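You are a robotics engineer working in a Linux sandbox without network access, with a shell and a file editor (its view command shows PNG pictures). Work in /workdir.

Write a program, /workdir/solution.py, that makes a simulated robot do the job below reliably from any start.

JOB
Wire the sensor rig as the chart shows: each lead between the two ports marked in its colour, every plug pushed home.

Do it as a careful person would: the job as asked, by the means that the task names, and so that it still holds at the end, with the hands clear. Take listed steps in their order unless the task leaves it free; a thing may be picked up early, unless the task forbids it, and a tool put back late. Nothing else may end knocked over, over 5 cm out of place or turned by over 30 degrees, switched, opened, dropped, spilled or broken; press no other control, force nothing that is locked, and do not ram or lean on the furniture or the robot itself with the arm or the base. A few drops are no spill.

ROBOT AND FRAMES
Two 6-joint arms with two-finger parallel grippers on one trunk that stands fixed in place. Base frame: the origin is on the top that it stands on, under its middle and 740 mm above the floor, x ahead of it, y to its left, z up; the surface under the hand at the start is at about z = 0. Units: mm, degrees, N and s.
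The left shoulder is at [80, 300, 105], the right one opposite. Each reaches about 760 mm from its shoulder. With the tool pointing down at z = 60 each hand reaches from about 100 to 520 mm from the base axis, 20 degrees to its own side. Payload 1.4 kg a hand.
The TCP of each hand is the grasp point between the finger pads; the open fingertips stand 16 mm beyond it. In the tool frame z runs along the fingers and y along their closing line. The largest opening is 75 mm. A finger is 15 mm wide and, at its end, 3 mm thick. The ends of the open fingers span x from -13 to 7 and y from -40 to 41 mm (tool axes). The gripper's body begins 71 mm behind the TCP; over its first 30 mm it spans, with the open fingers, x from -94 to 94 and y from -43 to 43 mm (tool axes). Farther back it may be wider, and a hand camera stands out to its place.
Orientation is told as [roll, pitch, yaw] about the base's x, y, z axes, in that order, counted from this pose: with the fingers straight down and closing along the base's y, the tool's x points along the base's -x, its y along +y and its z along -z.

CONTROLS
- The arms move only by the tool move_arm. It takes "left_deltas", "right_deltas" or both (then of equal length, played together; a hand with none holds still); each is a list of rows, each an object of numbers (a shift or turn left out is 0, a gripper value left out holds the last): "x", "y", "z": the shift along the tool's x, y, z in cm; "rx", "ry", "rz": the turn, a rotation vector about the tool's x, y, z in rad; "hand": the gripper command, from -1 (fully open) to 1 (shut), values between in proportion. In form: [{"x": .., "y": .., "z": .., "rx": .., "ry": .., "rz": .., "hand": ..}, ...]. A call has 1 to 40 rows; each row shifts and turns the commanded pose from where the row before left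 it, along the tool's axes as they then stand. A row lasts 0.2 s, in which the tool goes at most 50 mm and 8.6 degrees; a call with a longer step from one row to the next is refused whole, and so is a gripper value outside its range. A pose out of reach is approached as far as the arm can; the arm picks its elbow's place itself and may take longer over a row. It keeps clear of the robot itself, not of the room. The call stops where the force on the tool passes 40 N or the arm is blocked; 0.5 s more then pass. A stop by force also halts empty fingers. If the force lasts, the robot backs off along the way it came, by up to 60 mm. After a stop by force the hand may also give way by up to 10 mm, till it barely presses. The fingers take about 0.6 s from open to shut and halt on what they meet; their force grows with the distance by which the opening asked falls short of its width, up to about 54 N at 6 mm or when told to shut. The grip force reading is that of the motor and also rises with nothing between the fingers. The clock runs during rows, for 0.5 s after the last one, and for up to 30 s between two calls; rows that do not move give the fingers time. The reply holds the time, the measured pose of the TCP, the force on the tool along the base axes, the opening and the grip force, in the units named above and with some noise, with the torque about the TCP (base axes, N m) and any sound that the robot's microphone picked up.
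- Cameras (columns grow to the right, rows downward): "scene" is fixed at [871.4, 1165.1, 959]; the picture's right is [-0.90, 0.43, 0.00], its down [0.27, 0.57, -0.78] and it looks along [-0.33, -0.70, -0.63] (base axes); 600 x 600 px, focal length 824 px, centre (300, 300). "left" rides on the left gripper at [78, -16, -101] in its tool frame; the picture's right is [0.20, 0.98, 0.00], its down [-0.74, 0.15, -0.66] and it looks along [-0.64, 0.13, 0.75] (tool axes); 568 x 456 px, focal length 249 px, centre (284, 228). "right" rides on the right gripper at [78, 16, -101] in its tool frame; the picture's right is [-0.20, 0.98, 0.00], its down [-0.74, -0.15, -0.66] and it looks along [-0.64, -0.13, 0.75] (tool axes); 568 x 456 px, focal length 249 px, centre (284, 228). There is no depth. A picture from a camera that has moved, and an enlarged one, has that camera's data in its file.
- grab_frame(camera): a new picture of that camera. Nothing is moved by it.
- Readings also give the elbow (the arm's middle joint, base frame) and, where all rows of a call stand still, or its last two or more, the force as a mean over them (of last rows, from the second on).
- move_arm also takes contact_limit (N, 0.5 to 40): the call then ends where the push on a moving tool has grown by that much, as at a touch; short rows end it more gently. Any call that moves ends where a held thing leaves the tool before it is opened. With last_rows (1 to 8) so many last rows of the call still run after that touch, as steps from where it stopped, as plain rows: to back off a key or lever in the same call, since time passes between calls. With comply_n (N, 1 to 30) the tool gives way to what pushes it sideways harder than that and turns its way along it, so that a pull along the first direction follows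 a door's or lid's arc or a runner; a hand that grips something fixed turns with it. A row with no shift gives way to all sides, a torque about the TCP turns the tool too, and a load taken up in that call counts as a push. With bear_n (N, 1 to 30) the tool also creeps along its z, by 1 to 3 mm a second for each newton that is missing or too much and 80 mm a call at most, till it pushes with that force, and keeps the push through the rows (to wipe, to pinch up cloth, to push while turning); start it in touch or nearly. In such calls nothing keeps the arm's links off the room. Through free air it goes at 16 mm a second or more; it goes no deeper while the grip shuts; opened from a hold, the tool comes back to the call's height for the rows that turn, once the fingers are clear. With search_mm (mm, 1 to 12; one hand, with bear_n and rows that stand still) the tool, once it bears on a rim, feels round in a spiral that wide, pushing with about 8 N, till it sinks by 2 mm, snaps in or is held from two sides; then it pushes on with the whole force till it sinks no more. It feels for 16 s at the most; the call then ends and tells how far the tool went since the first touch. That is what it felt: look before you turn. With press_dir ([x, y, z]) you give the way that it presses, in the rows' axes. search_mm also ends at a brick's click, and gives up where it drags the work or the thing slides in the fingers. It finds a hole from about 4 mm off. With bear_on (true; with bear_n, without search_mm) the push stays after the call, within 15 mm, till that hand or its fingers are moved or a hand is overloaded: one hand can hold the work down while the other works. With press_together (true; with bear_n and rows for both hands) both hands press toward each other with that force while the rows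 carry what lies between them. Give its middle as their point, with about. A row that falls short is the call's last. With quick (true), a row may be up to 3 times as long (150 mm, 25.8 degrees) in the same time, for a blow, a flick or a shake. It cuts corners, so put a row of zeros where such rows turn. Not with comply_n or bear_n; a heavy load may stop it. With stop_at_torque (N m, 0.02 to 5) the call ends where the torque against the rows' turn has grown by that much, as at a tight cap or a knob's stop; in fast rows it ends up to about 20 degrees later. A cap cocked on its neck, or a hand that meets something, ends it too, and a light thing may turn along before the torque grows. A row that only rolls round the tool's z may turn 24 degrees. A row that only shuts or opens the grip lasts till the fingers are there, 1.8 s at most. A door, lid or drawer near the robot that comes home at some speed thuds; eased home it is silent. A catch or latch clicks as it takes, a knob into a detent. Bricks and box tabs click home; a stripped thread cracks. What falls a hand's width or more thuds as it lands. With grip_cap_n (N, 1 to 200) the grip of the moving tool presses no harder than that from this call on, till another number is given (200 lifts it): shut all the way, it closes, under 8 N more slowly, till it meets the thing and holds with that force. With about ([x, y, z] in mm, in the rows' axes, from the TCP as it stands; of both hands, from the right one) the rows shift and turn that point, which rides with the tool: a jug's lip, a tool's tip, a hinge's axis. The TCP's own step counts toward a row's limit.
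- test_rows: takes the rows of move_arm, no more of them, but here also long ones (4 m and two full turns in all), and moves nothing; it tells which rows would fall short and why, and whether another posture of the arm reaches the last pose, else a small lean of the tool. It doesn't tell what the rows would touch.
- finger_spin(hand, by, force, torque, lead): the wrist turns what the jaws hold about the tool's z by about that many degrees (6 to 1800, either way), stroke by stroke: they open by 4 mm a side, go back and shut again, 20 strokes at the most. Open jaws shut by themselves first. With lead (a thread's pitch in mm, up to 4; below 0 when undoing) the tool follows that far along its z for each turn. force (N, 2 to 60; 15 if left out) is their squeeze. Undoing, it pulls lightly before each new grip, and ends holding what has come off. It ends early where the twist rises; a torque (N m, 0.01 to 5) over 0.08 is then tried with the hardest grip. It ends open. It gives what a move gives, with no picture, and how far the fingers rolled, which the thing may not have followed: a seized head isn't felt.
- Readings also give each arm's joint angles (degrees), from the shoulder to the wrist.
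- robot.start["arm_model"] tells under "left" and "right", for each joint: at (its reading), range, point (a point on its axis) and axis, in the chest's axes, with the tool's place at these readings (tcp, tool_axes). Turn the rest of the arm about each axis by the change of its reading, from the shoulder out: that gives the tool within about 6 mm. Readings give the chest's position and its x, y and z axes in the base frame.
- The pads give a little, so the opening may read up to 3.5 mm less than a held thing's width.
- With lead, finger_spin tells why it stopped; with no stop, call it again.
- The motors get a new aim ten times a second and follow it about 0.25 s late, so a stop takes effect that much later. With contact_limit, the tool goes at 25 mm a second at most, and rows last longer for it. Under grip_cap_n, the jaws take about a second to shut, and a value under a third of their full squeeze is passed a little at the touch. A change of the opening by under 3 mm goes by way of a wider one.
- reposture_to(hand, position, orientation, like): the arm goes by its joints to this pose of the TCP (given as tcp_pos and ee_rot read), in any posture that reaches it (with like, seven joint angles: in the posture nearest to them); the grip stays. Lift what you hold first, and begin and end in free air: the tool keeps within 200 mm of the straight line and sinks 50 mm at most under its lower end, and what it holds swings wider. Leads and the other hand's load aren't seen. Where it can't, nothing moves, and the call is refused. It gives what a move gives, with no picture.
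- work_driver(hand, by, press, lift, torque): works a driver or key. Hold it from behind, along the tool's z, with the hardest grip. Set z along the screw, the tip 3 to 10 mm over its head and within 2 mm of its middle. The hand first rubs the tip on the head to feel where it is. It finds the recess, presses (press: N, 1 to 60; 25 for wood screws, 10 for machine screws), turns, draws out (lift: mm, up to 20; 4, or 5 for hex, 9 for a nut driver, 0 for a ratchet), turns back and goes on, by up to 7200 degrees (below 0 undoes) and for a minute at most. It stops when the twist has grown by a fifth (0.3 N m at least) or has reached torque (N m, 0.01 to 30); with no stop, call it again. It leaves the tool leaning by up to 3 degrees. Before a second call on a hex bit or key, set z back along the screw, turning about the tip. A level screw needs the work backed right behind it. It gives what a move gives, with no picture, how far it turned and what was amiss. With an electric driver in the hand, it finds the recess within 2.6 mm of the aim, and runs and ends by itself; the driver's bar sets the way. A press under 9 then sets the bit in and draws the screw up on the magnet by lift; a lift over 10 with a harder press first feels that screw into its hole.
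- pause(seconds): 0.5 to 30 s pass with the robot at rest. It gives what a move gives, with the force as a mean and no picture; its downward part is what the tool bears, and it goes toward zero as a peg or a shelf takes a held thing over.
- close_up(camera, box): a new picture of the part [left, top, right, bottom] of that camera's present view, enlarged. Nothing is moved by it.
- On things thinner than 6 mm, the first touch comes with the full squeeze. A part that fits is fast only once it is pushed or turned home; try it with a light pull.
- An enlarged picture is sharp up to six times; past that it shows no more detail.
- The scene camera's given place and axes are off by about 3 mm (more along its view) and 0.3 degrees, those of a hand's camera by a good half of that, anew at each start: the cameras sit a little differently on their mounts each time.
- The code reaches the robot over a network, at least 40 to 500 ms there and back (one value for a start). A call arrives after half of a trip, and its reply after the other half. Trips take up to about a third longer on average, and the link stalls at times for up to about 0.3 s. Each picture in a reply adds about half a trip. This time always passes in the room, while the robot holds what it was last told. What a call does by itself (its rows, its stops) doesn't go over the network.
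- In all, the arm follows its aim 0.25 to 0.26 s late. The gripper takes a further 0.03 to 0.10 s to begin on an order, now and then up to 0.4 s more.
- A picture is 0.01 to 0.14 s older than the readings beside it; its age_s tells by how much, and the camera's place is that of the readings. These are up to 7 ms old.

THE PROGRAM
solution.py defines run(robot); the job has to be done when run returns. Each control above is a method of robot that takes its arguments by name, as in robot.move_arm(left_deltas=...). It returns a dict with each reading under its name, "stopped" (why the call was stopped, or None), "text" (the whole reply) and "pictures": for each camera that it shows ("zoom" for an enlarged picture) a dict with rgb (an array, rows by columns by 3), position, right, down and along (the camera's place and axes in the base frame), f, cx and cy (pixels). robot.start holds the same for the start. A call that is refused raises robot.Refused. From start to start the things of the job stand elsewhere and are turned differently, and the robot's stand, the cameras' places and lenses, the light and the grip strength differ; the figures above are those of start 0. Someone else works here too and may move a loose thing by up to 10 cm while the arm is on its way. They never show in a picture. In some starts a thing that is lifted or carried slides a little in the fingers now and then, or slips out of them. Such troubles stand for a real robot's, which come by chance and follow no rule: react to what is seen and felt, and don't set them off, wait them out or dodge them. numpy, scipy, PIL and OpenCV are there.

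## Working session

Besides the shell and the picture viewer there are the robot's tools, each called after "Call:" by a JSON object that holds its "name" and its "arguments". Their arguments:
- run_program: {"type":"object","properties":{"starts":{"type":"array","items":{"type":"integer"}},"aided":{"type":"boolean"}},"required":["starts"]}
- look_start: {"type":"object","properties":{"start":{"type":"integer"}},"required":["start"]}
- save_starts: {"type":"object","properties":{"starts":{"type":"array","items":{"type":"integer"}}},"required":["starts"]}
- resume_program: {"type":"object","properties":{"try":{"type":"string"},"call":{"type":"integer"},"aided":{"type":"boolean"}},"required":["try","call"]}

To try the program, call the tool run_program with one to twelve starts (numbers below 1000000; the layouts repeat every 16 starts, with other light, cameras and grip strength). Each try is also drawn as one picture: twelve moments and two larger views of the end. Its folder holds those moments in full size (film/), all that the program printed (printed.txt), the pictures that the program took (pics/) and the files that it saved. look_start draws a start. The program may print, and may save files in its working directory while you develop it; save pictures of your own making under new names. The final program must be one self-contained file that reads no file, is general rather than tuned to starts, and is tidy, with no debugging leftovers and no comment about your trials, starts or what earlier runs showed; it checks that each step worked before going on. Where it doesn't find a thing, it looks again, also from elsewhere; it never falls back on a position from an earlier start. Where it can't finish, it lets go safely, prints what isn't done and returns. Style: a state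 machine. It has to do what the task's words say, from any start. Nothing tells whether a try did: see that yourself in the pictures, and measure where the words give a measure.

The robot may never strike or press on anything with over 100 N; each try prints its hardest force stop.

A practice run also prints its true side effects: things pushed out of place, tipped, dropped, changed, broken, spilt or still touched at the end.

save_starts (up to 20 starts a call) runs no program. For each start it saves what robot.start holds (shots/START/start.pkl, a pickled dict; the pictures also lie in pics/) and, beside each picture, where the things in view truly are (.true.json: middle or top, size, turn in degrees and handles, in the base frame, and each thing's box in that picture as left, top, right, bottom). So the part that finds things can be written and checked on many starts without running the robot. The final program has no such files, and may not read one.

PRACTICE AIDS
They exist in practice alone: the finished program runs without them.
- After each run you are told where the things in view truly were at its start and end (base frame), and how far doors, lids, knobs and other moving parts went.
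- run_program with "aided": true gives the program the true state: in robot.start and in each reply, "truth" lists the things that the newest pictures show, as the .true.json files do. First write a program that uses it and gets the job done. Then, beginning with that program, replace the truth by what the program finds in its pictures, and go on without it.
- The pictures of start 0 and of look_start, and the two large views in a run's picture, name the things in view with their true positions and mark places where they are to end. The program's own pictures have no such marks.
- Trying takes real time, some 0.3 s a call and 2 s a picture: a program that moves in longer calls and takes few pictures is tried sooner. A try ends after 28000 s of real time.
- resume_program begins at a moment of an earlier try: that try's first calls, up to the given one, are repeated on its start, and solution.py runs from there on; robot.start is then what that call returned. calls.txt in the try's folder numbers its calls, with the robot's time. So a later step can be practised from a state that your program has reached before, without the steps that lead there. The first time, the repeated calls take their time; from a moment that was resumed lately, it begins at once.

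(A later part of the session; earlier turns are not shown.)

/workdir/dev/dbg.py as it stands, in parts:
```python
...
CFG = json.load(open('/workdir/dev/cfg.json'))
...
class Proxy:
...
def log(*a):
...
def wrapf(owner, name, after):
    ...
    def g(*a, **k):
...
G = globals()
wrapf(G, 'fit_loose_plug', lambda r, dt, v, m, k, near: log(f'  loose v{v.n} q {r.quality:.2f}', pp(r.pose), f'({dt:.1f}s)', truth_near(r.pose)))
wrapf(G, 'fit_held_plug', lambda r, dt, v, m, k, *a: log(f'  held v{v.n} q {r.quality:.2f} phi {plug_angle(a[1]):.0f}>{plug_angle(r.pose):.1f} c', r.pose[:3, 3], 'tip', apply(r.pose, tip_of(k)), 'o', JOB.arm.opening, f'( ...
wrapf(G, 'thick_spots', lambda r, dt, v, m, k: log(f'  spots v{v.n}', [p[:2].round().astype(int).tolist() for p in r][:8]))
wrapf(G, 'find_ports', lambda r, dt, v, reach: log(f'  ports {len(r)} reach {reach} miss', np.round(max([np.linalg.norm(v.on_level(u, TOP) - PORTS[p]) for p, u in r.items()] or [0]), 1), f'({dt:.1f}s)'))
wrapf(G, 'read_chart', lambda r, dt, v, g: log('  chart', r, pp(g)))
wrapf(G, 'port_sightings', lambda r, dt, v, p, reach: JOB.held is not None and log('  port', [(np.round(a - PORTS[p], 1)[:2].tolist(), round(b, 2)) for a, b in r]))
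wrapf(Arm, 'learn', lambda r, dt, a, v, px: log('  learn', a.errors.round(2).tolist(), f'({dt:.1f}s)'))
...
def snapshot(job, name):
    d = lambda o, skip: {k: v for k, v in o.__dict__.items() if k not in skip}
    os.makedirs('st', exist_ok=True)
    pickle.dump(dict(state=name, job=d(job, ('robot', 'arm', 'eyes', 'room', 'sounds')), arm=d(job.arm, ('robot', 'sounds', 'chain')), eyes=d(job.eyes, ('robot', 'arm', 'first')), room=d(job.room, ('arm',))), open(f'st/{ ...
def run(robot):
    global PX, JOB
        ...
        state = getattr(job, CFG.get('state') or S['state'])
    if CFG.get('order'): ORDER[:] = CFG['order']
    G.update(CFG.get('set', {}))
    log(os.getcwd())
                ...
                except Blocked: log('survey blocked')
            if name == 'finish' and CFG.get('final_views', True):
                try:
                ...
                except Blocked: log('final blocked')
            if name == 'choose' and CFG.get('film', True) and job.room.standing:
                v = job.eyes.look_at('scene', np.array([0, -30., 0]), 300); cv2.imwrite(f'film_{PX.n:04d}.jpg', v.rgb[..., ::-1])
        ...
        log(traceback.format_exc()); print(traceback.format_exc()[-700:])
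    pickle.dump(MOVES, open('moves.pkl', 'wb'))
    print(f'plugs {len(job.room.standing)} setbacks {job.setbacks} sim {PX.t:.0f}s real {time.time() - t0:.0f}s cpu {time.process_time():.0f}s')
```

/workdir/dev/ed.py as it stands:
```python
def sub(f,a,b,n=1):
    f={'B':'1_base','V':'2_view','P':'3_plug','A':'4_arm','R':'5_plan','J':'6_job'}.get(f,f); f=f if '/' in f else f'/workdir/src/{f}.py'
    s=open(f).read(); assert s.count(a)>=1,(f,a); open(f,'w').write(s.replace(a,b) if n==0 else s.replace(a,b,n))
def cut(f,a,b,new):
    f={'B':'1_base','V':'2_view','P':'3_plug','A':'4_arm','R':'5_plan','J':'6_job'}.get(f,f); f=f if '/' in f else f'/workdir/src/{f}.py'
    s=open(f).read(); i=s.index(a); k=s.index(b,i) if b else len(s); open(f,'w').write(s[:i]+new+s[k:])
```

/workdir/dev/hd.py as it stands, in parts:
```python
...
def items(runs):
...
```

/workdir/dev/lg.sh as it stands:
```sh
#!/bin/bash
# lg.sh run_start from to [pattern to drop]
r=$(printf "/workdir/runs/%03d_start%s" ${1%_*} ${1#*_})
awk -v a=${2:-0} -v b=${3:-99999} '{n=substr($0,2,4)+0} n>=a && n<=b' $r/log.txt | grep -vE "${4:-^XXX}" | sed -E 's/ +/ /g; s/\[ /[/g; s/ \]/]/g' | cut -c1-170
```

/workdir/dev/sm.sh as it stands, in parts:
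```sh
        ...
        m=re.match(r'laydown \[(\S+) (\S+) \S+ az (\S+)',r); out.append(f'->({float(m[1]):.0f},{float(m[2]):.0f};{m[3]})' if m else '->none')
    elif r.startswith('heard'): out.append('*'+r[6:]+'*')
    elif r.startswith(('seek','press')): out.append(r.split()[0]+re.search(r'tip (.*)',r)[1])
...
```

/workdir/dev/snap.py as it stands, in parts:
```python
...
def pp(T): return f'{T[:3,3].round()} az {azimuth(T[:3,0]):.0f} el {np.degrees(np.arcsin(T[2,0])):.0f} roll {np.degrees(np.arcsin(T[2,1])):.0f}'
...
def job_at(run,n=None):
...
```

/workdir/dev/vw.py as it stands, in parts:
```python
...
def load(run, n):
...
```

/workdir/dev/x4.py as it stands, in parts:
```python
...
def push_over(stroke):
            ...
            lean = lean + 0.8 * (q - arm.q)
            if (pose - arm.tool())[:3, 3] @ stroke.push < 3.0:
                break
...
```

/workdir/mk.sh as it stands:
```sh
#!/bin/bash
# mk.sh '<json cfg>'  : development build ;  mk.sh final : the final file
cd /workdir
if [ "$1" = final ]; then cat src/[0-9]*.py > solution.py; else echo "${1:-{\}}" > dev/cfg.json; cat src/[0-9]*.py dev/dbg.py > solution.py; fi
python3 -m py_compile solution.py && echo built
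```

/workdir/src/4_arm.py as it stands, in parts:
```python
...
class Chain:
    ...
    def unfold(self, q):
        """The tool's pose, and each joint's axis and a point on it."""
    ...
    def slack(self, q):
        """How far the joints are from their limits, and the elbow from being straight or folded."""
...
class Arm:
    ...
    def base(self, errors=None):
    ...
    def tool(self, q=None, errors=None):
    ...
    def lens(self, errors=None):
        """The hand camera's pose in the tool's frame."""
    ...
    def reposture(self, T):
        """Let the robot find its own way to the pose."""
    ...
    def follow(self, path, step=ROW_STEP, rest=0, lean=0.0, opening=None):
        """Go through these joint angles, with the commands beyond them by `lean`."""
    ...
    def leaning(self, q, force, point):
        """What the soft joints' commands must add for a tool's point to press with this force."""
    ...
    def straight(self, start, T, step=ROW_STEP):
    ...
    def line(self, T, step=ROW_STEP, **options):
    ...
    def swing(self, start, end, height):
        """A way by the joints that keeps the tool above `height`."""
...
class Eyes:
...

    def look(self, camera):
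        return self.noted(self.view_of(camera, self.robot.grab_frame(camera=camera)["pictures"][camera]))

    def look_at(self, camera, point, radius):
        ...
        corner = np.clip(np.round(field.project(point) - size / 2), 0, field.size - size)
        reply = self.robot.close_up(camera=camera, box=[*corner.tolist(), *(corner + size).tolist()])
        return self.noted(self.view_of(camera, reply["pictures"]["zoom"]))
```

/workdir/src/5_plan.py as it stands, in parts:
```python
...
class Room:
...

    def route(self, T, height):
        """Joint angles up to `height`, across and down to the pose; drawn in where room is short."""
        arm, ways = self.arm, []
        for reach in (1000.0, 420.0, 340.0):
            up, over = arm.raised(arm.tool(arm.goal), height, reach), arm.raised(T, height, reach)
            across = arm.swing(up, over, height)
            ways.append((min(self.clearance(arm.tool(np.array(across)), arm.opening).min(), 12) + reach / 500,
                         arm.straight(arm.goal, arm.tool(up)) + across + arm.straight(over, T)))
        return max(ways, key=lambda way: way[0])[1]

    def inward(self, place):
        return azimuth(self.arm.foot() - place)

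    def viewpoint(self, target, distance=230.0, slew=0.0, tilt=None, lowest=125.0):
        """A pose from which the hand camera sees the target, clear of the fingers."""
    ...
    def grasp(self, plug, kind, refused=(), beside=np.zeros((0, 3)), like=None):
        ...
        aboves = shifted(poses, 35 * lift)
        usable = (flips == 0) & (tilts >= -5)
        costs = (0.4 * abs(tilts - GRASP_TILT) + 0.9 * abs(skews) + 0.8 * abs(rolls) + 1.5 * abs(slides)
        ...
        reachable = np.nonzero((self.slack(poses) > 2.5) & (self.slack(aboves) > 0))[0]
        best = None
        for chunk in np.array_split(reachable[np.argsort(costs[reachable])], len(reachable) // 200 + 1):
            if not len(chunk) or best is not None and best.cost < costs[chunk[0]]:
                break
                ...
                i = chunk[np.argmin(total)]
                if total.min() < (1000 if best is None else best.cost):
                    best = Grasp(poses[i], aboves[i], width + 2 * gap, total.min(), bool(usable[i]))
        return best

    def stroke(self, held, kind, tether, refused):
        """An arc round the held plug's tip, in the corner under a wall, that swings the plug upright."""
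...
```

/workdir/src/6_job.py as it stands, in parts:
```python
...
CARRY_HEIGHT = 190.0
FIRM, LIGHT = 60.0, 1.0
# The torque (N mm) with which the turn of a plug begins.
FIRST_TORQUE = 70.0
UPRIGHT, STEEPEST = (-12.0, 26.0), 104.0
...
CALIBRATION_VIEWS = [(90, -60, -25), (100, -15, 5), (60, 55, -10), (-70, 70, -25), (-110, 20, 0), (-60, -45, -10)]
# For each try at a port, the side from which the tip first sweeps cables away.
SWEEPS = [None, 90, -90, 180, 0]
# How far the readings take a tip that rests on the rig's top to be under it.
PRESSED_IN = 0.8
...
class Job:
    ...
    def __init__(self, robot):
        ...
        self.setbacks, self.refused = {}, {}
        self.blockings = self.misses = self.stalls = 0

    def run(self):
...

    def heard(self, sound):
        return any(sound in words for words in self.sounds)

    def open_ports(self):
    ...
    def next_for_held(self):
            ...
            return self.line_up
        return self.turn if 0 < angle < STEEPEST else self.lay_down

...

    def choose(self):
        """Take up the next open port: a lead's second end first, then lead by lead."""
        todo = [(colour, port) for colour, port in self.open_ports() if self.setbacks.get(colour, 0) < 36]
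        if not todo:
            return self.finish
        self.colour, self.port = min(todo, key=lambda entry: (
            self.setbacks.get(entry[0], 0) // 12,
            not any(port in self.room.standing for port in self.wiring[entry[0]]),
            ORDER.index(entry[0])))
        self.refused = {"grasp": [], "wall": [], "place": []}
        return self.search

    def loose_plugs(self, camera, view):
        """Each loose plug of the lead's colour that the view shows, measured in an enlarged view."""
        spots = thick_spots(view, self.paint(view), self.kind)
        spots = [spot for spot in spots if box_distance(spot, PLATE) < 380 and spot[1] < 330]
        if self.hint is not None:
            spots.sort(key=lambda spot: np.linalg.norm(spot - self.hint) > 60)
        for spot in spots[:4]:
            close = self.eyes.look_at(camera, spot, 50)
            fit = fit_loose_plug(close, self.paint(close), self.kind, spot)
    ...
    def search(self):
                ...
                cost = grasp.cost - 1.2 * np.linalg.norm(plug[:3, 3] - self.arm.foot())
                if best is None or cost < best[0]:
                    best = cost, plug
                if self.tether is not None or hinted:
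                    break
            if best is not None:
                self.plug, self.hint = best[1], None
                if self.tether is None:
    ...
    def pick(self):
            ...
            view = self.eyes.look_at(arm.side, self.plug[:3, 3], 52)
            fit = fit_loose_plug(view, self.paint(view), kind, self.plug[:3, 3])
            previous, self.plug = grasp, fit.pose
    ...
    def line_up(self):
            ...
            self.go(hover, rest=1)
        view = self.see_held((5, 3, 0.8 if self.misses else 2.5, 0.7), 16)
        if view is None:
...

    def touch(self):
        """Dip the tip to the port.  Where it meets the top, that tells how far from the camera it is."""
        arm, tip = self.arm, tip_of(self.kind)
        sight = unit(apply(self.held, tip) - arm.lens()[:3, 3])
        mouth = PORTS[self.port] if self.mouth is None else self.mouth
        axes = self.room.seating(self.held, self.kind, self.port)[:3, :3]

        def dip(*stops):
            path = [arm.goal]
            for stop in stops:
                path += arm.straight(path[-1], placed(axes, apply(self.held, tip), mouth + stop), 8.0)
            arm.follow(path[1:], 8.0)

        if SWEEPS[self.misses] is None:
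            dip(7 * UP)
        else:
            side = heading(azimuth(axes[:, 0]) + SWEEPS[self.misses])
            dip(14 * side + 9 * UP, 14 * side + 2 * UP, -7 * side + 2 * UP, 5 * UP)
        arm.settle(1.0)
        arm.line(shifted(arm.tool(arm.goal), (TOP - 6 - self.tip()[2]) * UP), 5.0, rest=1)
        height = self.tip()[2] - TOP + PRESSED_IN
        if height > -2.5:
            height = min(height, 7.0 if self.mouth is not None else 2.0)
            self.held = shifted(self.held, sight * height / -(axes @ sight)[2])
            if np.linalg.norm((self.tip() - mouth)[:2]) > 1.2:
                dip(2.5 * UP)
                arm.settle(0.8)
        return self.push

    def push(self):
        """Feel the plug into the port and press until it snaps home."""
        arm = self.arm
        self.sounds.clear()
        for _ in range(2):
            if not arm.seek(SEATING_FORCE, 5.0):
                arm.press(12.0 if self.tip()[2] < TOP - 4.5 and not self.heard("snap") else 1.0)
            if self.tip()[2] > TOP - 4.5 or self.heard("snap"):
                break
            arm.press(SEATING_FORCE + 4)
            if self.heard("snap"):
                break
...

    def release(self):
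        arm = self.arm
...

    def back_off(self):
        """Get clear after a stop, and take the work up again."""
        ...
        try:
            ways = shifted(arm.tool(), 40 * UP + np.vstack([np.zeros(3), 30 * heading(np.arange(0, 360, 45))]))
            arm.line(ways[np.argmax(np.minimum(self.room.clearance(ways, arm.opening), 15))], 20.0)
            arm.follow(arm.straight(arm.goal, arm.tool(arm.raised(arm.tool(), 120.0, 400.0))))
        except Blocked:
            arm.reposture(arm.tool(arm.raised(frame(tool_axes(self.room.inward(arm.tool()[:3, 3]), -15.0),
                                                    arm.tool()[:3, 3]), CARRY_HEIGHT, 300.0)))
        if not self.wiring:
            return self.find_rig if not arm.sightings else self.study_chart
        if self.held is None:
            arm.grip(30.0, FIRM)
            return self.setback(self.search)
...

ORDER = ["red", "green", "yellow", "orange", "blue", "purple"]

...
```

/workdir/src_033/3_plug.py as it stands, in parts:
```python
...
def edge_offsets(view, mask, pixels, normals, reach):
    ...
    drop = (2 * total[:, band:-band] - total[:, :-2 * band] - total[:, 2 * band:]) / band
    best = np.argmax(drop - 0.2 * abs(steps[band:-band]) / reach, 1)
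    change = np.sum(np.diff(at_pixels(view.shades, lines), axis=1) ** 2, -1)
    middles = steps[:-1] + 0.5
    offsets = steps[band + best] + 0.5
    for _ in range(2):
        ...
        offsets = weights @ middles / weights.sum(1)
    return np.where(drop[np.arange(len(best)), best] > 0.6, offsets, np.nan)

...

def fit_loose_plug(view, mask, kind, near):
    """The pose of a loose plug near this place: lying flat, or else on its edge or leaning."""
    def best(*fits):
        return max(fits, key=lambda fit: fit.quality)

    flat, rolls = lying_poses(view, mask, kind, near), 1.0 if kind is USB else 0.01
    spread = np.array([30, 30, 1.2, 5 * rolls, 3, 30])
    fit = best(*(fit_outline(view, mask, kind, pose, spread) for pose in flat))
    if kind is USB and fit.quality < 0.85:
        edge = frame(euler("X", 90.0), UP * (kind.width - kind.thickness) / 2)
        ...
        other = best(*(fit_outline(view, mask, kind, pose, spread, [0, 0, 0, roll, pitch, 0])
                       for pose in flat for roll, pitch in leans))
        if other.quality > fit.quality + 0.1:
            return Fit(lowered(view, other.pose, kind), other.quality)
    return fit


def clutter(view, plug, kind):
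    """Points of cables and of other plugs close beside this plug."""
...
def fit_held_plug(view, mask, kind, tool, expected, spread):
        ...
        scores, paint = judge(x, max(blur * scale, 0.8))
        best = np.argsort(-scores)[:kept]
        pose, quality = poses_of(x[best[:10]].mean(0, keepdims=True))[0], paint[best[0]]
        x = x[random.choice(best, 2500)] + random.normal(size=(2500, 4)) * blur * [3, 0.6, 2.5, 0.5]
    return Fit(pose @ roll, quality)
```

```bash
cd /workdir; grep -h SHORT runs/03[1379]_start*/log.txt | sed -E 's/.*can //' | sed -E 's/row [0-9]+/row/g' | cut -c1-200 | sort | uniq -c | sort -rn | head; dev/lg.sh 37_6 60 88 'spots|drift|STOPPED'
```

```text
      2 row (row: the arm would meet the robot's body; short by 7.0 mm and 7.0 degrees)
      2 row (row: joint 4 at its end (1 is at the shoulder); short by 6.0 mm and 0.0 degrees)
      1 row (row: the arm would meet the robot's body; short by 4.0 mm and 5.0 degrees)
      1 row (row: the arm would meet the robot's body; short by 3.0 mm and 8.0 degrees)
      1 row (row: the arm would meet the robot's body; short by 2.0 mm and 8.0 degrees)
      1 row (row: the arm would meet the robot's body; short by 2.0 mm and 7.0 degrees)
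      1 row (row: the arm would meet the robot's body; short by 2.0 mm and 5.0 degrees)
      1 row (row: joint 6 at its end (1 is at the shoulder); short by 3.0 mm and 7.0 degrees)
      1 row (row: joint 4 at its end (1 is at the shoulder); short by 9.0 mm and 1.0 degrees)
      1 row (row: joint 4 at its end (1 is at the shoulder); short by 8.0 mm and 0.0 degrees)
[60 104.8] move [206.5 151.4 49.7] az -92 el -7 roll 0 err [0.2 -1.2 -1.3] 0.3deg o 26.60 
[61 104.8] loose v61 q 0.94 [208.9 168.3 7.1] az 86 el 3 roll 0 (0.2s) T dz 1.2 dxy [-7. 3.] tilt 92.5/90
[61 104.8] grasp ('[207.8 151. 15.4] az -94 el -8 roll 0', 27.0, 44, False) (0.2s)
[62 107.1] move [207.8 151. 15.4] az -94 el -8 roll 0 err [0.8 1.9 0.3] 0.2deg o 26.60 
[63 107.9] move [207.8 151. 15.4] az -94 el -8 roll 0 err [0.8 1.8 0.3] 0.4deg o 26.60 
[64 108.9] grip 0.00 60.00 -> 9.60
[65 110.0] move [207.8 151. 50.4] az -94 el -8 roll 0 err [0.5 -2.1 -1.8] 0.1deg o 9.60 tip [211.3 193.3 41.1]
[65 110.0] STATE lay_down orange 11
[65 110.0] laydown [327.8 -11.1 17.6] az 144 el -5 roll -0 (0.5s)
[66 115.4] move [327.8 -11.1 32.6] az 144 el -5 roll -0 err [2.7 0.7 -0.8] 0.4deg o 9.60 tip [366.2 -36.3 22.5]
[67 116.4] move [327.8 -11.1 17.6] az 144 el -5 roll -0 err [1.7 0.2 0.1] 0.2deg o 9.60 tip [365.3 -36.8 8.3]
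[68 117.3] grip 25.00 None -> 24.70
[69 118.4] move [327.9 -11.2 67.7] az 144 el -5 roll -0 err [-0.3 -0.3 -5.5] 0.4deg o 24.70 
[69 118.4] STATE pick orange 11
[69 118.4] grasp ('[334.5 -14.5 15.6] az -36 el 5 roll 0', 27.0, 0, True) (0.2s)
[70 122.7] SHORT left hand out of reach, approached as far as the arm can row 17 (row 17: the arm would meet the robot's body; short by 2.0 mm and 5.0 degrees)
[70 122.7] STATE back_off orange 11
[71 123.8] move [286. -28.3 113.6] az -103 el 3 roll -4 err [5.3 -0.9 -3.6] 2.3deg o 26.70 
[72 124.6] move [291.3 -29.3 120.1] az -101 el 3 roll -4 err [4.8 0.2 -3.4] 2.3deg o 26.70 
[73 125.9] grip 30.00 60.00 -> 29.80
[73 125.9] STATE search orange 11
[74 128.9] move [325.7 -34.5 141.] az -136 el -10 roll -0 err [8. 2.6 -0.] 2.4deg o 29.80 
[76 128.9] loose v76 q 0.87 [340. -17.2 7.1] az -1 el 1 roll 0 (0.2s) T dz 2.1 dxy [-5. 3.] tilt 91.1/90
[76 128.9] grasp ('[330.8 -17.6 16.5] az -13 el 6 roll -0', 27.0, 11, True) (0.2s)
[76 128.9] STATE pick orange 11
[76 128.9] grasp ('[330.8 -17.6 16.5] az -13 el 6 roll -0', 27.0, 11, True) (0.2s)
[77 135.4] move [330.8 -17.7 51.5] az -13 el 6 roll -0 err [8.7 1.5 6.7] 3.0deg o 27.00 
[78 135.4] loose v78 q 0.97 [340.7 -17.1 7.1] az -1 el -2 roll -0 (0.2s) T dz 2.0 dxy [-4. 3.] tilt 87.5/90
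[78 135.4] grasp ('[332.1 -17.6 17.] az -13 el 3 roll 1', 27.0, 11, True) (0.2s)
[79 137.6] move [332.1 -17.6 17.1] az -13 el 3 roll 1 err [9. 2.7 4.3] 2.6deg o 27.00 
[80 138.4] move [332.1 -17.6 17.1] az -13 el 3 roll 1 err [9. 2.7 4.3] 2.6deg o 27.00 
[81 139.8] grip 0.00 60.00 -> 9.30
[82 141.0] move [332.2 -17.3 52.1] az -13 el 3 roll 1 err [7.9 1.5 -1.] 2.4deg o 9.30 tip [368.5 -21.3 35.3]
[83 141.0] held v83 q 1.00 phi 84>83.5 c [-0.7 0.8 14.2] tip [28.2 0.8 17.5] o 9.30 (0.6s) T dz 1.8 dxy [-4. 3.] tilt 86.9/89
[83 141.0] STATE turn orange 11
[83 141.0] stroke ((153, -66, 180), 9, 33, '[179.8 -66.8 42.9] az 180 el -28 roll 0') (0.4s)
[84 145.0] SHORT left hand out of reach, approached as far as the arm can row 10 (row 10: the arm would meet the robot's body; short by 7.0 mm and 7.0 degrees)
[84 145.0] STATE back_off orange 11
[85 146.2] move [338.7 -40.2 160.1] az -61 el 5 roll -9 err [-3.3 -1.2 2.2] 0.4deg o 9.30 tip [351.9 -66.1 147.6]
[86 147.0] move [335.4 -41.5 162.4] az -61 el 5 roll -10 err [-2. -0.8 -0.6] 0.3deg o 9.30 tip [350. -66.9 147.]
[87 147.8] grip 0.00 60.00 -> 9.30
[88 147.8] held v88 q 1.00 phi 84>82.6 c [-0.5 0.9 14.] tip [28.3 0.9 17.7] o 9.30 (0.5s) T dz 1.9 dxy [-6. 3.] tilt 87.8/91
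[88 147.8] STATE turn orange 11
[88 147.8] stroke ((153, -66, 180), 9, 33, '[180.3 -66.9 43.] az 180 el -27 roll 0') (0.3s)
```

```bash
cd /workdir/dev; cat > t_a.py <<'EOF'
from snap import *
import re
for f in sorted(glob.glob('/workdir/runs/03[01379]_start*/log.txt')):
    run=os.path.dirname(f)
    for l in open(f):
        if "robot's body" in l:
            n=int(l[1:5]); j=job_at(run,n); A=j.arm; T=A.tool(); S=hand_spheres(A.opening); C=apply(T,S[:,:3])
            _,ax,pts=A.chain.unfold(A.q); P=apply(A.base(),pts)
            out=[]
            for foot,r,h,lean in j.room.columns()[:5]:
                def d(p):
                    a=np.linalg.norm((p-foot-lean*p[...,2:])[...,:2],axis=-1)-r; o=p[...,2]-h
                    return np.where(o>0,np.hypot(np.maximum(a,0),o),a)
                dd=d(C)-S[:,3]; fore=np.linspace(P[2],P[3],8)
                out.append(f'{dd.min():.0f}@{S[dd.argmin(),:3].astype(int).tolist()}/{d(P[3:5]).min()-58:.0f}/{d(fore).min():.0f}')
            print(os.path.basename(run),n,pp(T),'q',A.q.round(),'post',A.base()[:2,3].round(),out[2:])
for run,n in (('37_6',76),):
    j=job_at(run,83); A=j.arm; print(j.room.clearance(A.tool(),27.), A.q, j.room.slack(A.tool(A.goal)), A.goal)
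EOF
python3 t_a.py
```

```text
031_start5 574 [287. -55.  72.] az -99 el 3 roll 1 q [84. 27. 84. 75. 87. 28.] post [ 308. -131.] ['73@[-44, 0, -166]/42/132', '12@[3, -18, -5]/134/248', '-3@[78, -16, -101]/109/141']
031_start6 757 [310. -51.  73.] az -106 el 3 roll -4 q [86. 29. 80. 73. 83. 23.] post [ 306. -131.] ['57@[-44, 0, -166]/25/118', '16@[4, -16, 6]/139/247', '-4@[78, -16, -101]/109/135']
031_start6 771 [317. -61. 121.] az -62 el 5 roll -8 q [82. 16. 88. 71. 80. 65.] post [ 306. -131.] ['107@[-44, 0, -166]/76/177', '31@[5, 6, 14]/171/286', '-2@[78, -16, -101]/114/161']
037_start5 158 [302. -49.  75.] az -106 el 3 roll 0 q [86. 30. 78. 77. 86. 23.] post [ 307. -130.] ['55@[-44, 0, -166]/24/115', '15@[4, -19, 6]/140/249', '-3@[78, -16, -101]/106/130']
037_start5 172 [313. -63. 116.] az -56 el 5 roll -8 q [82. 13. 92. 70. 80. 69.] post [ 307. -130.] ['117@[-44, 0, -166]/88/188', '26@[5, 5, 14]/165/284', '-2@[78, -16, -101]/107/160']
037_start6 70 [307. -50.  74.] az -103 el 3 roll -4 q [85. 29. 80. 73. 83. 25.] post [ 306. -130.] ['59@[-44, 0, -166]/27/120', '17@[4, -16, 6]/140/247', '-4@[78, -16, -101]/112/137']
037_start6 84 [317. -61. 120.] az -61 el 5 roll -9 q [82. 15. 90. 69. 79. 66.] post [ 306. -130.] ['111@[-44, 0, -166]/80/182', '30@[5, 6, 14]/168/284', '-4@[78, -16, -101]/111/160']
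31.393278687955075 [ 83.39  23.89  92.34  62.79  84.81 115.75] 5.060942647989606 [ 82.68  23.85  92.02  64.37  85.09 112.93]
```

```bash
cd /workdir; grep -rhoE "the commanded[^\"']{0,160}" runs/*/printed.txt runs/*/log.txt 2>/dev/null | sed -E 's/[0-9.-]+/N/g' | sort | uniq -c | sort -rn | head -5; grep -c reposture runs/03*/calls.txt | grep -v ':0' | head; grep -B2 -A4 -n "press (" runs/037_start4/log.txt | head -24 | cut -c1-170
```

```text
      7 the commanded pose is now the measured one
      4 the commanded pose now lies on the row
      1 the commanded pose is now the measured one [ N  N N]
runs/031_start2/calls.txt:1
runs/031_start6/calls.txt:1
runs/033_start7/calls.txt:1
runs/037_start0/calls.txt:1
85-[  50  113.7]     seek (24.0, 5.0) False tip [-1.9  0.6 -1.7]
86-[  51  114.8]   STOPPED row 2: the force on the tool changed by as much as was asked
87:[  51  114.8]     press (1.0,) None tip [-0.7  0.2  0.6]
88-[  52  116.1]     move [-83.3 -49.8 113.4] az 0 el -15 roll -2 err [-0.2  0.3 -3.9] 0.3deg  o 9.60 tip [-84.7 -48.6  60.7]
89-[  52  116.1] STATE line_up yellow 7
90-[  53  117.3]     move [-83.8 -48.2 104.8] az -0 el -14 roll 0 err [-0.9 -0.4 -2.5] 0.4deg  o 9.60 tip [-85.2 -49.4  53.5]
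91-[  54  117.3]     drift [-1.2 -0.2  0.1]
--
102-[  61  144.9]     seek (24.0, 5.0) False tip [ 0.   5.  -1.9]
103-[  62  146.0]   STOPPED row 2: the force on the tool changed by as much as was asked
104:[  62  146.0]     press (1.0,) None tip [0.4 1.6 0.5]
105-[  63  147.3]     move [-81.  -46.1 113.4] az -0 el -16 roll 1 err [-1.1  0.7 -4.6] 0.3deg  o 9.60 tip [-84.6 -46.7  59.9]
106-[  63  147.3] STATE line_up yellow 7
107-[  64  148.5]     move [-83.2 -48.1 105. ] az -0 el -14 roll 0 err [-1.   3.3 -0.6] 0.9deg  o 9.60 tip [-85.3 -45.   55.4]
108-[  65  148.5]     drift [-0.8  0.   0.3]
--
119-[  72  175.5]     seek (24.0, 5.0) False tip [-0.7  1.3  0.5]
120-[  73  176.7]   STOPPED row 2: the force on the tool changed by as much as was asked
121:[  73  176.7]     press (1.0,) None tip [0.5 0.8 2.2]
122-[  74  177.9]     move [-83.5 -49.5 112.9] az 1 el -16 roll -2 err [-0.3 -0.  -4.1] 0.3deg  o 9.60 tip [-83.6 -48.4  62.1]
123-[  74  177.9] STATE line_up yellow 7
124-[  75  179.1]     move [-85.  -48.3 102.7] az -0 el -15 roll 0 err [-0.9 -0.3 -2. ] 0.2deg  o 9.60 tip [-85.  -49.2  54. ]
125-[  76  179.1]     drift [-1.1 -0.3  0.2]
--
```

```bash
cd /workdir; grep -rhE "the commanded pose now lies" runs/*/printed.txt runs/*/log.txt 2>/dev/null | cut -c1-420 | head -3; python3 - <<'EOF'
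import pickle
s=pickle.load(open('/workdir/runs/037_start0/start.pkl','rb')); print([k for k in s])
EOF
n=$(grep reposture runs/037_start0/calls.txt | cut -d' ' -f1); dev/lg.sh 37_0 $((n-2)) $((n+4)); n=$(grep reposture runs/031_start6/calls.txt | cut -d' ' -f1); dev/lg.sh 31_6 $((n-2)) $((n+5)) 'spots|loose|grasp'
```

```text
  ! left stopped in row 2 (left hand): the force on the tool changed by as much as was asked; the commanded pose now lies on the row's line, as far along as the tool got []
  ! left stopped in row 7 (left hand): the force on the tool changed by as much as was asked; the commanded pose now lies on the row's line, as far along as the tool got []
  ! left stopped in row 6 (left hand): the force on the tool changed by as much as was asked; the commanded pose now lies on the row's line, as far along as the tool got []
['stopped', 'text', 'time_s', 'left_tcp_pos', 'left_ee_rot', 'left_contact_force', 'left_wrist_torque', 'left_opening', 'left_grip_force', 'left_joint angles', 'left_elbow', 'right_tcp_pos', 'right_ee_rot', 'right_contact_force', 'right_wrist_torque', 'right_opening', 'right_grip_force', 'right_joint angles', 'right_elbow', 'chest position', 'chest axes', 'truth', 'pictures', 'arm_model']
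[225 402.8] STOPPED row 2: the held thing left the tool
[225 402.8] STATE back_off red 8
[226 403.8] STOPPED row 1: the held thing left the tool
[228 406.4] grip 0.00 60.00 -> 0.00
[228 406.4] STATE lost red 8
[229 407.6] grip 30.00 60.00 -> 30.10
[229 407.6] STATE search red 8
[230 409.8] move [-96.7 -115.4 136.6] az -37 el 0 roll 0 err [0.6 -0.5 -2.2] 1.0deg o 30.10 
[231 409.8] spots v231 [[-197, -93], [-392, 317]]
[566 945.2] STOPPED row 4: the force on the tool passed its limit at 47 N (the readings are from after the stop)
[566 945.2] STATE back_off yellow 1
[567 946.0] SHORT left hand out of reach, approached as far as the arm can row 1 (row 1: joint 4 at its end (1 is at the shoulder); short by 16.0 mm and 4.0 degrees)
[568 947.2] heard pop
[569 948.0] grip 0.00 60.00 -> 9.70
[570 948.0] held v570 q 1.00 phi 21>20.9 c [-2.3 -0.1 9.2] tip [8. -0.1 36.3] o 9.70 (0.7s) T dz 1.5 dxy [-4. -1.] tilt 6.1/9
[570 948.0] STATE line_up yellow 1
[571 951.7] move [-68.1 41.1 90.8] az -45 el -21 roll 0 err [0.5 0.8 0.7] 0.6deg o 9.70 tip [-71.1 45.9 54.7]
[572 951.7] held v572 q 0.83 phi 21>20.9 c [-2.3 0. 9.] tip [8.1 0. 36.1] o 9.70 (0.7s) T dz 1.1 dxy [-6. -2.] tilt 0.5/3
[572 951.7] port [([0.1, -0.4], 0.83)]
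[573 953.7] move [-68.2 40.9 79.5] az -45 el -21 roll 0 err [0. 1.7 2.2] 0.6deg o 9.70 tip [-71.7 46.7 45.1]
```

```bash
cd /workdir/dev; cat > e.py <<'EOF'
from ed import *
# ---- plug
sub('P','''def fit_loose_plug(view, mask, kind, near):
    """The pose of a loose plug near this place: lying flat, or else on its edge or leaning."""
    def best(*fits):
        return max(fits, key=lambda fit: fit.quality)

''','''def best(*fits):
    return max(fits, key=lambda fit: fit.quality)


def fit_loose_plug(view, mask, kind, near, known=None):
    """The pose of a loose plug near this place: lying flat, or else on its edge, leaning or as `known`."""
''')
sub('P','''                       for pose in flat for roll, pitch in leans))
''','''                       for pose in flat for roll, pitch in leans))
        if known is not None:
            other = best(other, *(fit_outline(view, mask, kind, known, spread / 2, [0, *shift, 0, 0, 0])
                                  for shift in ((0, 0), (5, 0), (-5, 0), (0, 5), (0, -5))))
''')
sub('P','''def clutter(view''','''def fit_standing_plug(view, mask, port):
    """The pose of a plug that stands in this port, home or not."""
    spread = np.array([15, 1, 1, 0.01, 2, 2])
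    return best(*(fit_outline(view, mask, PORT_KINDS[port], seated(port), spread, [-lift, 0, 0, 0, 0, 0])
                  for lift in (0, 6)))


def clutter(view''')
sub('P','best = np.argmax(drop - 0.2','edge = np.argmax(drop - 0.2')
sub('P','steps[band + best] + 0.5','steps[band + edge] + 0.5')
sub('P','drop[np.arange(len(best)), best]','drop[np.arange(len(edge)), edge]')
sub('P','''        best = np.argsort(-scores)[:kept]
        pose, quality = poses_of(x[best[:10]].mean(0, keepdims=True))[0], paint[best[0]]
        x = x[random.choice(best, 2500)]''','''        top = np.argsort(-scores)[:kept]
        pose, quality = poses_of(x[top[:10]].mean(0, keepdims=True))[0], paint[top[0]]
        x = x[random.choice(top, 2500)]''')
# ---- arm
sub('A','''        return self.noted(self.view_of(camera, self.robot.grab_frame(camera=camera)["pictures"][camera]))
''','''        return self.noted(self.view_of(camera, self.take("grab_frame", camera=camera)[camera]))
''')
sub('A','''        reply = self.robot.close_up(camera=camera, box=[*corner.tolist(), *(corner + size).tolist()])
        return self.noted(self.view_of(camera, reply["pictures"]["zoom"]))
''','''        pictures = self.take("close_up", camera=camera, box=[*corner.tolist(), *(corner + size).tolist()])
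        return self.noted(self.view_of(camera, pictures["zoom"]))
''')
sub('A','''    def look(self, camera):''','''    def take(self, control, **arguments):
        reply = getattr(self.robot, control)(**arguments)
        self.arm.sounds.append(str(reply.get("heard", "")))
        return reply["pictures"]

    def look(self, camera):''')
# ---- plan
cut('R','    def route(self','    def inward','''    def route(self, T, height):
        """Joint angles up to `height`, across and down to the pose; drawn in where room is short."""
        arm, ways = self.arm, []
        for cost, (reach, drift) in enumerate(((1000, 0), (420, 0), (340, 0), (1000, 70), (1000, 140), (300, 140))):
            up, over = (arm.raised(shifted(end, -drift * heading(azimuth(end[:3, 3]))), height, reach)
                        for end in (arm.tool(arm.goal), T))
            way = arm.straight(arm.goal, arm.tool(up)) + arm.swing(up, over, height) + arm.straight(over, T)
            lack = np.maximum(12 - self.clearance(arm.tool(np.array(way)), arm.opening), 0)
            ways.append((np.sum(lack ** 2) / 10 + cost, way))
            if not lack.any():
                break
        return min(ways, key=lambda way: way[0])[1]

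''')
sub('R','usable = (flips == 0) & (tilts >= -5)','usable = (flips == 0) & (tilts >= -5) & (slides < 10)')
sub('R','''        best = None
        for chunk''','''        choice = None
        for chunk''')
sub('R','best is not None and best.cost < costs','choice is not None and choice.cost < costs')
sub('R','''(1000 if best is None else best.cost):
                    best = Grasp(''','''(1000 if choice is None else choice.cost):
                    choice = Grasp(''')
sub('R','''        return best

    def stroke''','''        return choice

    def stroke''')
# ---- job
sub('J','FIRM, LIGHT = 60.0, 1.0','FIRM, LIGHT = 60.0, 9.0')
sub('J','FIRST_TORQUE = 70.0','FIRST_TORQUE = 100.0')
sub('J','''# For each try at a port, the side from which the tip first sweeps cables away.
SWEEPS = [None, 90, -90, 180, 0]''','''# For each try at a port, the side from which the tip comes up to it.
SIDES = [180, 90, -90, 0, 180]
# Views of the finished ports: the scene camera's, then the hand camera's with these slews.
INSPECTIONS = [None, 0, -45, 45]''')
sub('J','SWEEPS)','SIDES)')
sub('J','''        self.blockings = self.misses = self.stalls = 0
''','''        self.blockings = self.misses = self.stalls = self.inspected = 0
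''')
sub('J','''    def heard(self, sound):
        return any(sound in words for words in self.sounds)
''','''    def heard(self, sound, since):
        return any(sound in words for words in self.sounds[since:])
''')
sub('J','''        return self.turn if 0 < angle < STEEPEST else self.lay_down''','''        return self.turn if 0 < angle < STEEPEST and apply(self.held, PIVOT)[0] > -15 else self.lay_down''')
cut('J','    def choose(self','    def loose_plugs','''    def choose(self):
        """Take up the next open port: a lead's second end first, else a short lead near the middle."""
        def rank(entry):
            ports = self.wiring[entry[0]]
            return (self.setbacks.get(entry[0], 0) // 12, not any(port in self.room.standing for port in ports),
                    np.linalg.norm(np.diff(PORTS[ports], axis=0)) + abs(PORTS[ports, 0]).max())

        todo = [(colour, port) for colour, port in self.open_ports() if self.setbacks.get(colour, 0) < 36]
        if self.heard("pop", self.inspected) or not todo and self.heard("snap", self.inspected):
            return self.inspect
        if not todo:
            return self.finish
        self.take_up(*min(todo, key=rank))
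        return self.search

    def take_up(self, colour, port):
        self.colour, self.port, self.misses, self.stalls = colour, port, 0, 0
        self.refused = {"grasp": [], "wall": [], "place": []}

''')
sub('J','''            best = None
            for plug in self.loose''','''            choice = None
            for plug in self.loose''')
sub('J','''                if best is None or cost < best[0]:
                    best = cost, plug''','''                if choice is None or cost < choice[0]:
                    choice = cost, plug''')
sub('J','''            if best is not None:
                self.plug, self.hint = best[1], None''','''            if choice is not None:
                self.plug, self.hint = choice[1], None''')
sub('J','fit = fit_loose_plug(view, self.paint(view), kind, self.plug[:3, 3])','fit = fit_loose_plug(view, self.paint(view), kind, self.plug[:3, 3], self.plug)')
sub('J','''                if (pose - arm.tool())[:3, 3] @ stroke.push < 3.0:''','''                lack = (pose - arm.tool())[:3, 3]
                if lack @ stroke.push < 3.0 and lack[2] > -3.0:''')
sub('J','''        view = self.see_held((5, 3, 0.8 if self.misses else 2.5, 0.7), 16)''','''        view = self.see_held((5, 3, 2.5, 0.7) if self.misses < 2 else TURNED_SPREAD, 16)''')
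cut('J','    def touch(self','    def release(self','''    def touch(self):
        """Touch the top beside the port, which tells how far from the camera the tip is; then aim."""
        arm, tip = self.arm, tip_of(self.kind)
        sight = unit(apply(self.held, tip) - arm.lens()[:3, 3])
        mouth = PORTS[self.port] if self.mouth is None else self.mouth
        axes = self.room.seating(self.held, self.kind, self.port)[:3, :3]
        side = heading(azimuth(axes[:, 0]) + SIDES[self.misses])

        def dip(*stops, **options):
            path = [arm.goal]
            for stop in stops:
                path += arm.straight(path[-1], placed(axes, apply(self.held, tip), mouth + stop), 7.0)
            arm.follow(path[1:], 7.0, **options)

        arm.trim = np.zeros(3)
        dip(10 * side + 10 * UP, 10 * side - 8 * UP, rest=1)
        height = np.clip(self.tip()[2] - TOP + PRESSED_IN, -6.0, 7.0 if self.mouth is not None else 2.0)
        self.held = shifted(self.held, sight * height / -(axes @ sight)[2])
        dip(10 * side + 5 * UP, *[3 * UP - 7 * side] * (self.misses > 0), 4 * UP)
        arm.settle(0.8, 3)
        return self.push

    def push(self):
        """Feel the plug into the port and press until it snaps home."""
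        arm, since = self.arm, len(self.sounds)
        for _ in range(2):
            if not arm.seek(SEATING_FORCE, 5.0):
                arm.press(12.0 if self.tip()[2] < TOP - 4.5 and not self.heard("snap", since) else 1.0)
            if self.tip()[2] > TOP - 4.5 or self.heard("snap", since):
                break
            arm.press(SEATING_FORCE + 4)
            if self.heard("snap", since):
                break
        if self.heard("snap", since):
            return self.release
        self.misses += 1
        arm.line(shifted(arm.tool(), (self.kind.tip + 10) * UP), 15.0)
        return self.line_up

''')
sub('J','''    def back_off(self):''','''    # states: checking and recovering

    def inspect(self):
        """See whether each plug that was pushed home still stands in its port."""
        self.inspected = len(self.sounds)
        unsure, lifted = dict(self.room.standing), {}
        for slew in INSPECTIONS:
            if not unsure:
                break
            if slew is None:
                self.visit(SEARCH_PLACES[-1])
            elif not self.visit(PORTS[list(unsure)].mean(0), distance=300, slew=slew, tilt=-30, lowest=CARRY_HEIGHT):
                continue
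            for port, colour in list(unsure.items()):
                view = self.eyes.look_at("scene" if slew is None else self.arm.side, PORTS[port] + 20 * UP, 40)
                fit = fit_standing_plug(view, paint_map(view.rgb, colour), port)
                if fit.quality > 0.55:
                    del unsure[port]
                    if fit.pose[2, 3] > seated(port)[2, 3] + 2.0:
                        lifted[port] = fit.pose
                elif any(likeness > 0.7 for _, likeness in port_sightings(view, port, 2.0)):
                    del unsure[port], self.room.standing[port]
        for port, self.plug in lifted.items():
            if self.setbacks.get(self.room.standing[port], 0) < 36:
                self.take_up(self.room.standing.pop(port), port)
                return self.setback(self.retake)
        return self.choose

    def retake(self):
        """Take hold of a plug that stands loose in its port, to push it home again."""
        arm, held = self.arm, frame(euler("Y", -80.0), TURNED_MIDDLE)
        home = self.room.seating(held, self.kind, self.port)
        if home is None:
            return self.choose
        pose = shifted(home, self.plug[:3, 3] - seated(self.port)[:3, 3])
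        self.go(shifted(pose, 45 * UP), opening=self.kind.width + 20)
        arm.line(pose, 10.0, rest=1)
        arm.settle(1.0)
        arm.grip(0.0, FIRM)
        self.held, self.inspected = held, 0
        return self.push if self.holding() else self.lost

    def back_off(self):''')
cut('J','''        try:
            ways = shifted(arm.tool(), 40''','        if not self.wiring:','''        ways = shifted(arm.tool(), 40 * UP + np.vstack([np.zeros(3), 30 * heading(np.arange(0, 360, 45))]))
        way = ways[np.argmax(np.minimum(self.room.clearance(ways, arm.opening), 15))]
        try:
            arm.line(way, 20.0)
            way = arm.tool(arm.raised(way, 120.0, 400.0))
        except Blocked:
            way = arm.tool(arm.raised(frame(tool_axes(self.room.inward(way[:3, 3]), -15.0), way[:3, 3]),
                                      CARRY_HEIGHT, 300.0))
        arm.reposture(way)
''')
cut('J','ORDER = [','def run(robot)','')
D='/workdir/dev/dbg.py'
sub(D,"lambda r, dt, v, m, k, near: log(f'  loose","lambda r, dt, v, m, k, *a: log(f'  loose")
sub(D,"    if CFG.get('order'): ORDER[:] = CFG['order']\n","")
sub(D,"wrapf(G, 'thick_spots'","wrapf(G, 'fit_standing_plug', lambda r, dt, v, m, p: log(f'  stands v{v.n} port {p} q {r.quality:.2f}', r.pose[:3, 3] - seated(p)[:3, 3]))\nwrapf(G, 'thick_spots'")
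sub(D,"JOB.held is not None and log('  port'","(JOB.held is not None or reach == 2) and log('  port'")
cut(D,"            if name == 'finish' and CFG","            if name == 'choose' and CFG.get('film'","")
sub(D,"    pickle.dump(MOVES,","""    try:
        if state is not None and job.held is None and CFG.get('inspect', True): log('STATE last_inspect x x'); job.inspect()
    except Exception: log(traceback.format_exc())
    pickle.dump(MOVES,""")
sub(D,"for k, v in o.__dict__.items() if k not in skip}","for k, v in o.__dict__.items() if k not in skip and not callable(v)}")
sub('/workdir/dev/sm.sh',"    elif r.startswith('heard')","    elif r.startswith('stands'):\n        m=re.match(r'stands v(\\d+) port (\\d+) q (\\S+) \\[\\S+ \\S+ (\\S+)\\]',r); out.append(f'S{m[2]}:{m[3][1:]}/{m[4]}')\n    elif r.startswith('heard')")
EOF
python3 e.py; cd ..; ./mk.sh '{"time":1150,"film":false}'; cd dev; cat > t_a.py <<'EOF'
from snap import *
j=job_at('37_6',69); g=j.room.grasp(j.plug,j.kind)
t=time.time(); w=j.room.route(g.above,g.above[2,3]+25); print(time.time()-t, j.room.clearance(j.arm.tool(np.array(w)),27).round())
print([tuple(T[:3,3].round()) for T in j.arm.tool(np.array(w))][::3])
j=job_at('37_6',83); s=j.room.stroke(j.held,j.kind,j.tether,[])
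w=j.room.route(s.outside,110); print(j.room.clearance(j.arm.tool(np.array(w)),10).round())
EOF
python3 t_a.py
```

```text
built
0.06062436103820801 [25. 29. 31. 32. 34. 36. 38. 40. 41. 41. 40. 39. 36. 34. 32. 32. 32. 33. 33. 25. 22. 23. 29. 40. 52. 55. 41. 34.]
[(np.float64(293.0), np.float64(-10.0), np.float64(72.0)), (np.float64(248.0), np.float64(-14.0), np.float64(76.0)), (np.float64(237.0), np.float64(-24.0), np.float64(76.0)), (np.float64(233.0), np.float64(-35.0), np.float64(76.0)), (np.float64(235.0), np.float64(-42.0), np.float64(76.0)), (np.float64(241.0), np.float64(-45.0), np.float64(76.0)), (np.float64(250.0), np.float64(-42.0), np.float64(76.0)), (np.float64(258.0), np.float64(-33.0), np.float64(76.0)), (np.float64(264.0), np.float64(-18.0), np.float64(76.0)), (np.float64(335.0), np.float64(-15.0), np.float64(51.0))]
[42. 51. 63. 58. 54. 51. 44. 37. 36. 41. 48. 49. 50. 53. 56. 59. 63. 67. 66. 63. 61. 59. 58. 58. 58. 59. 46. 12.]
```

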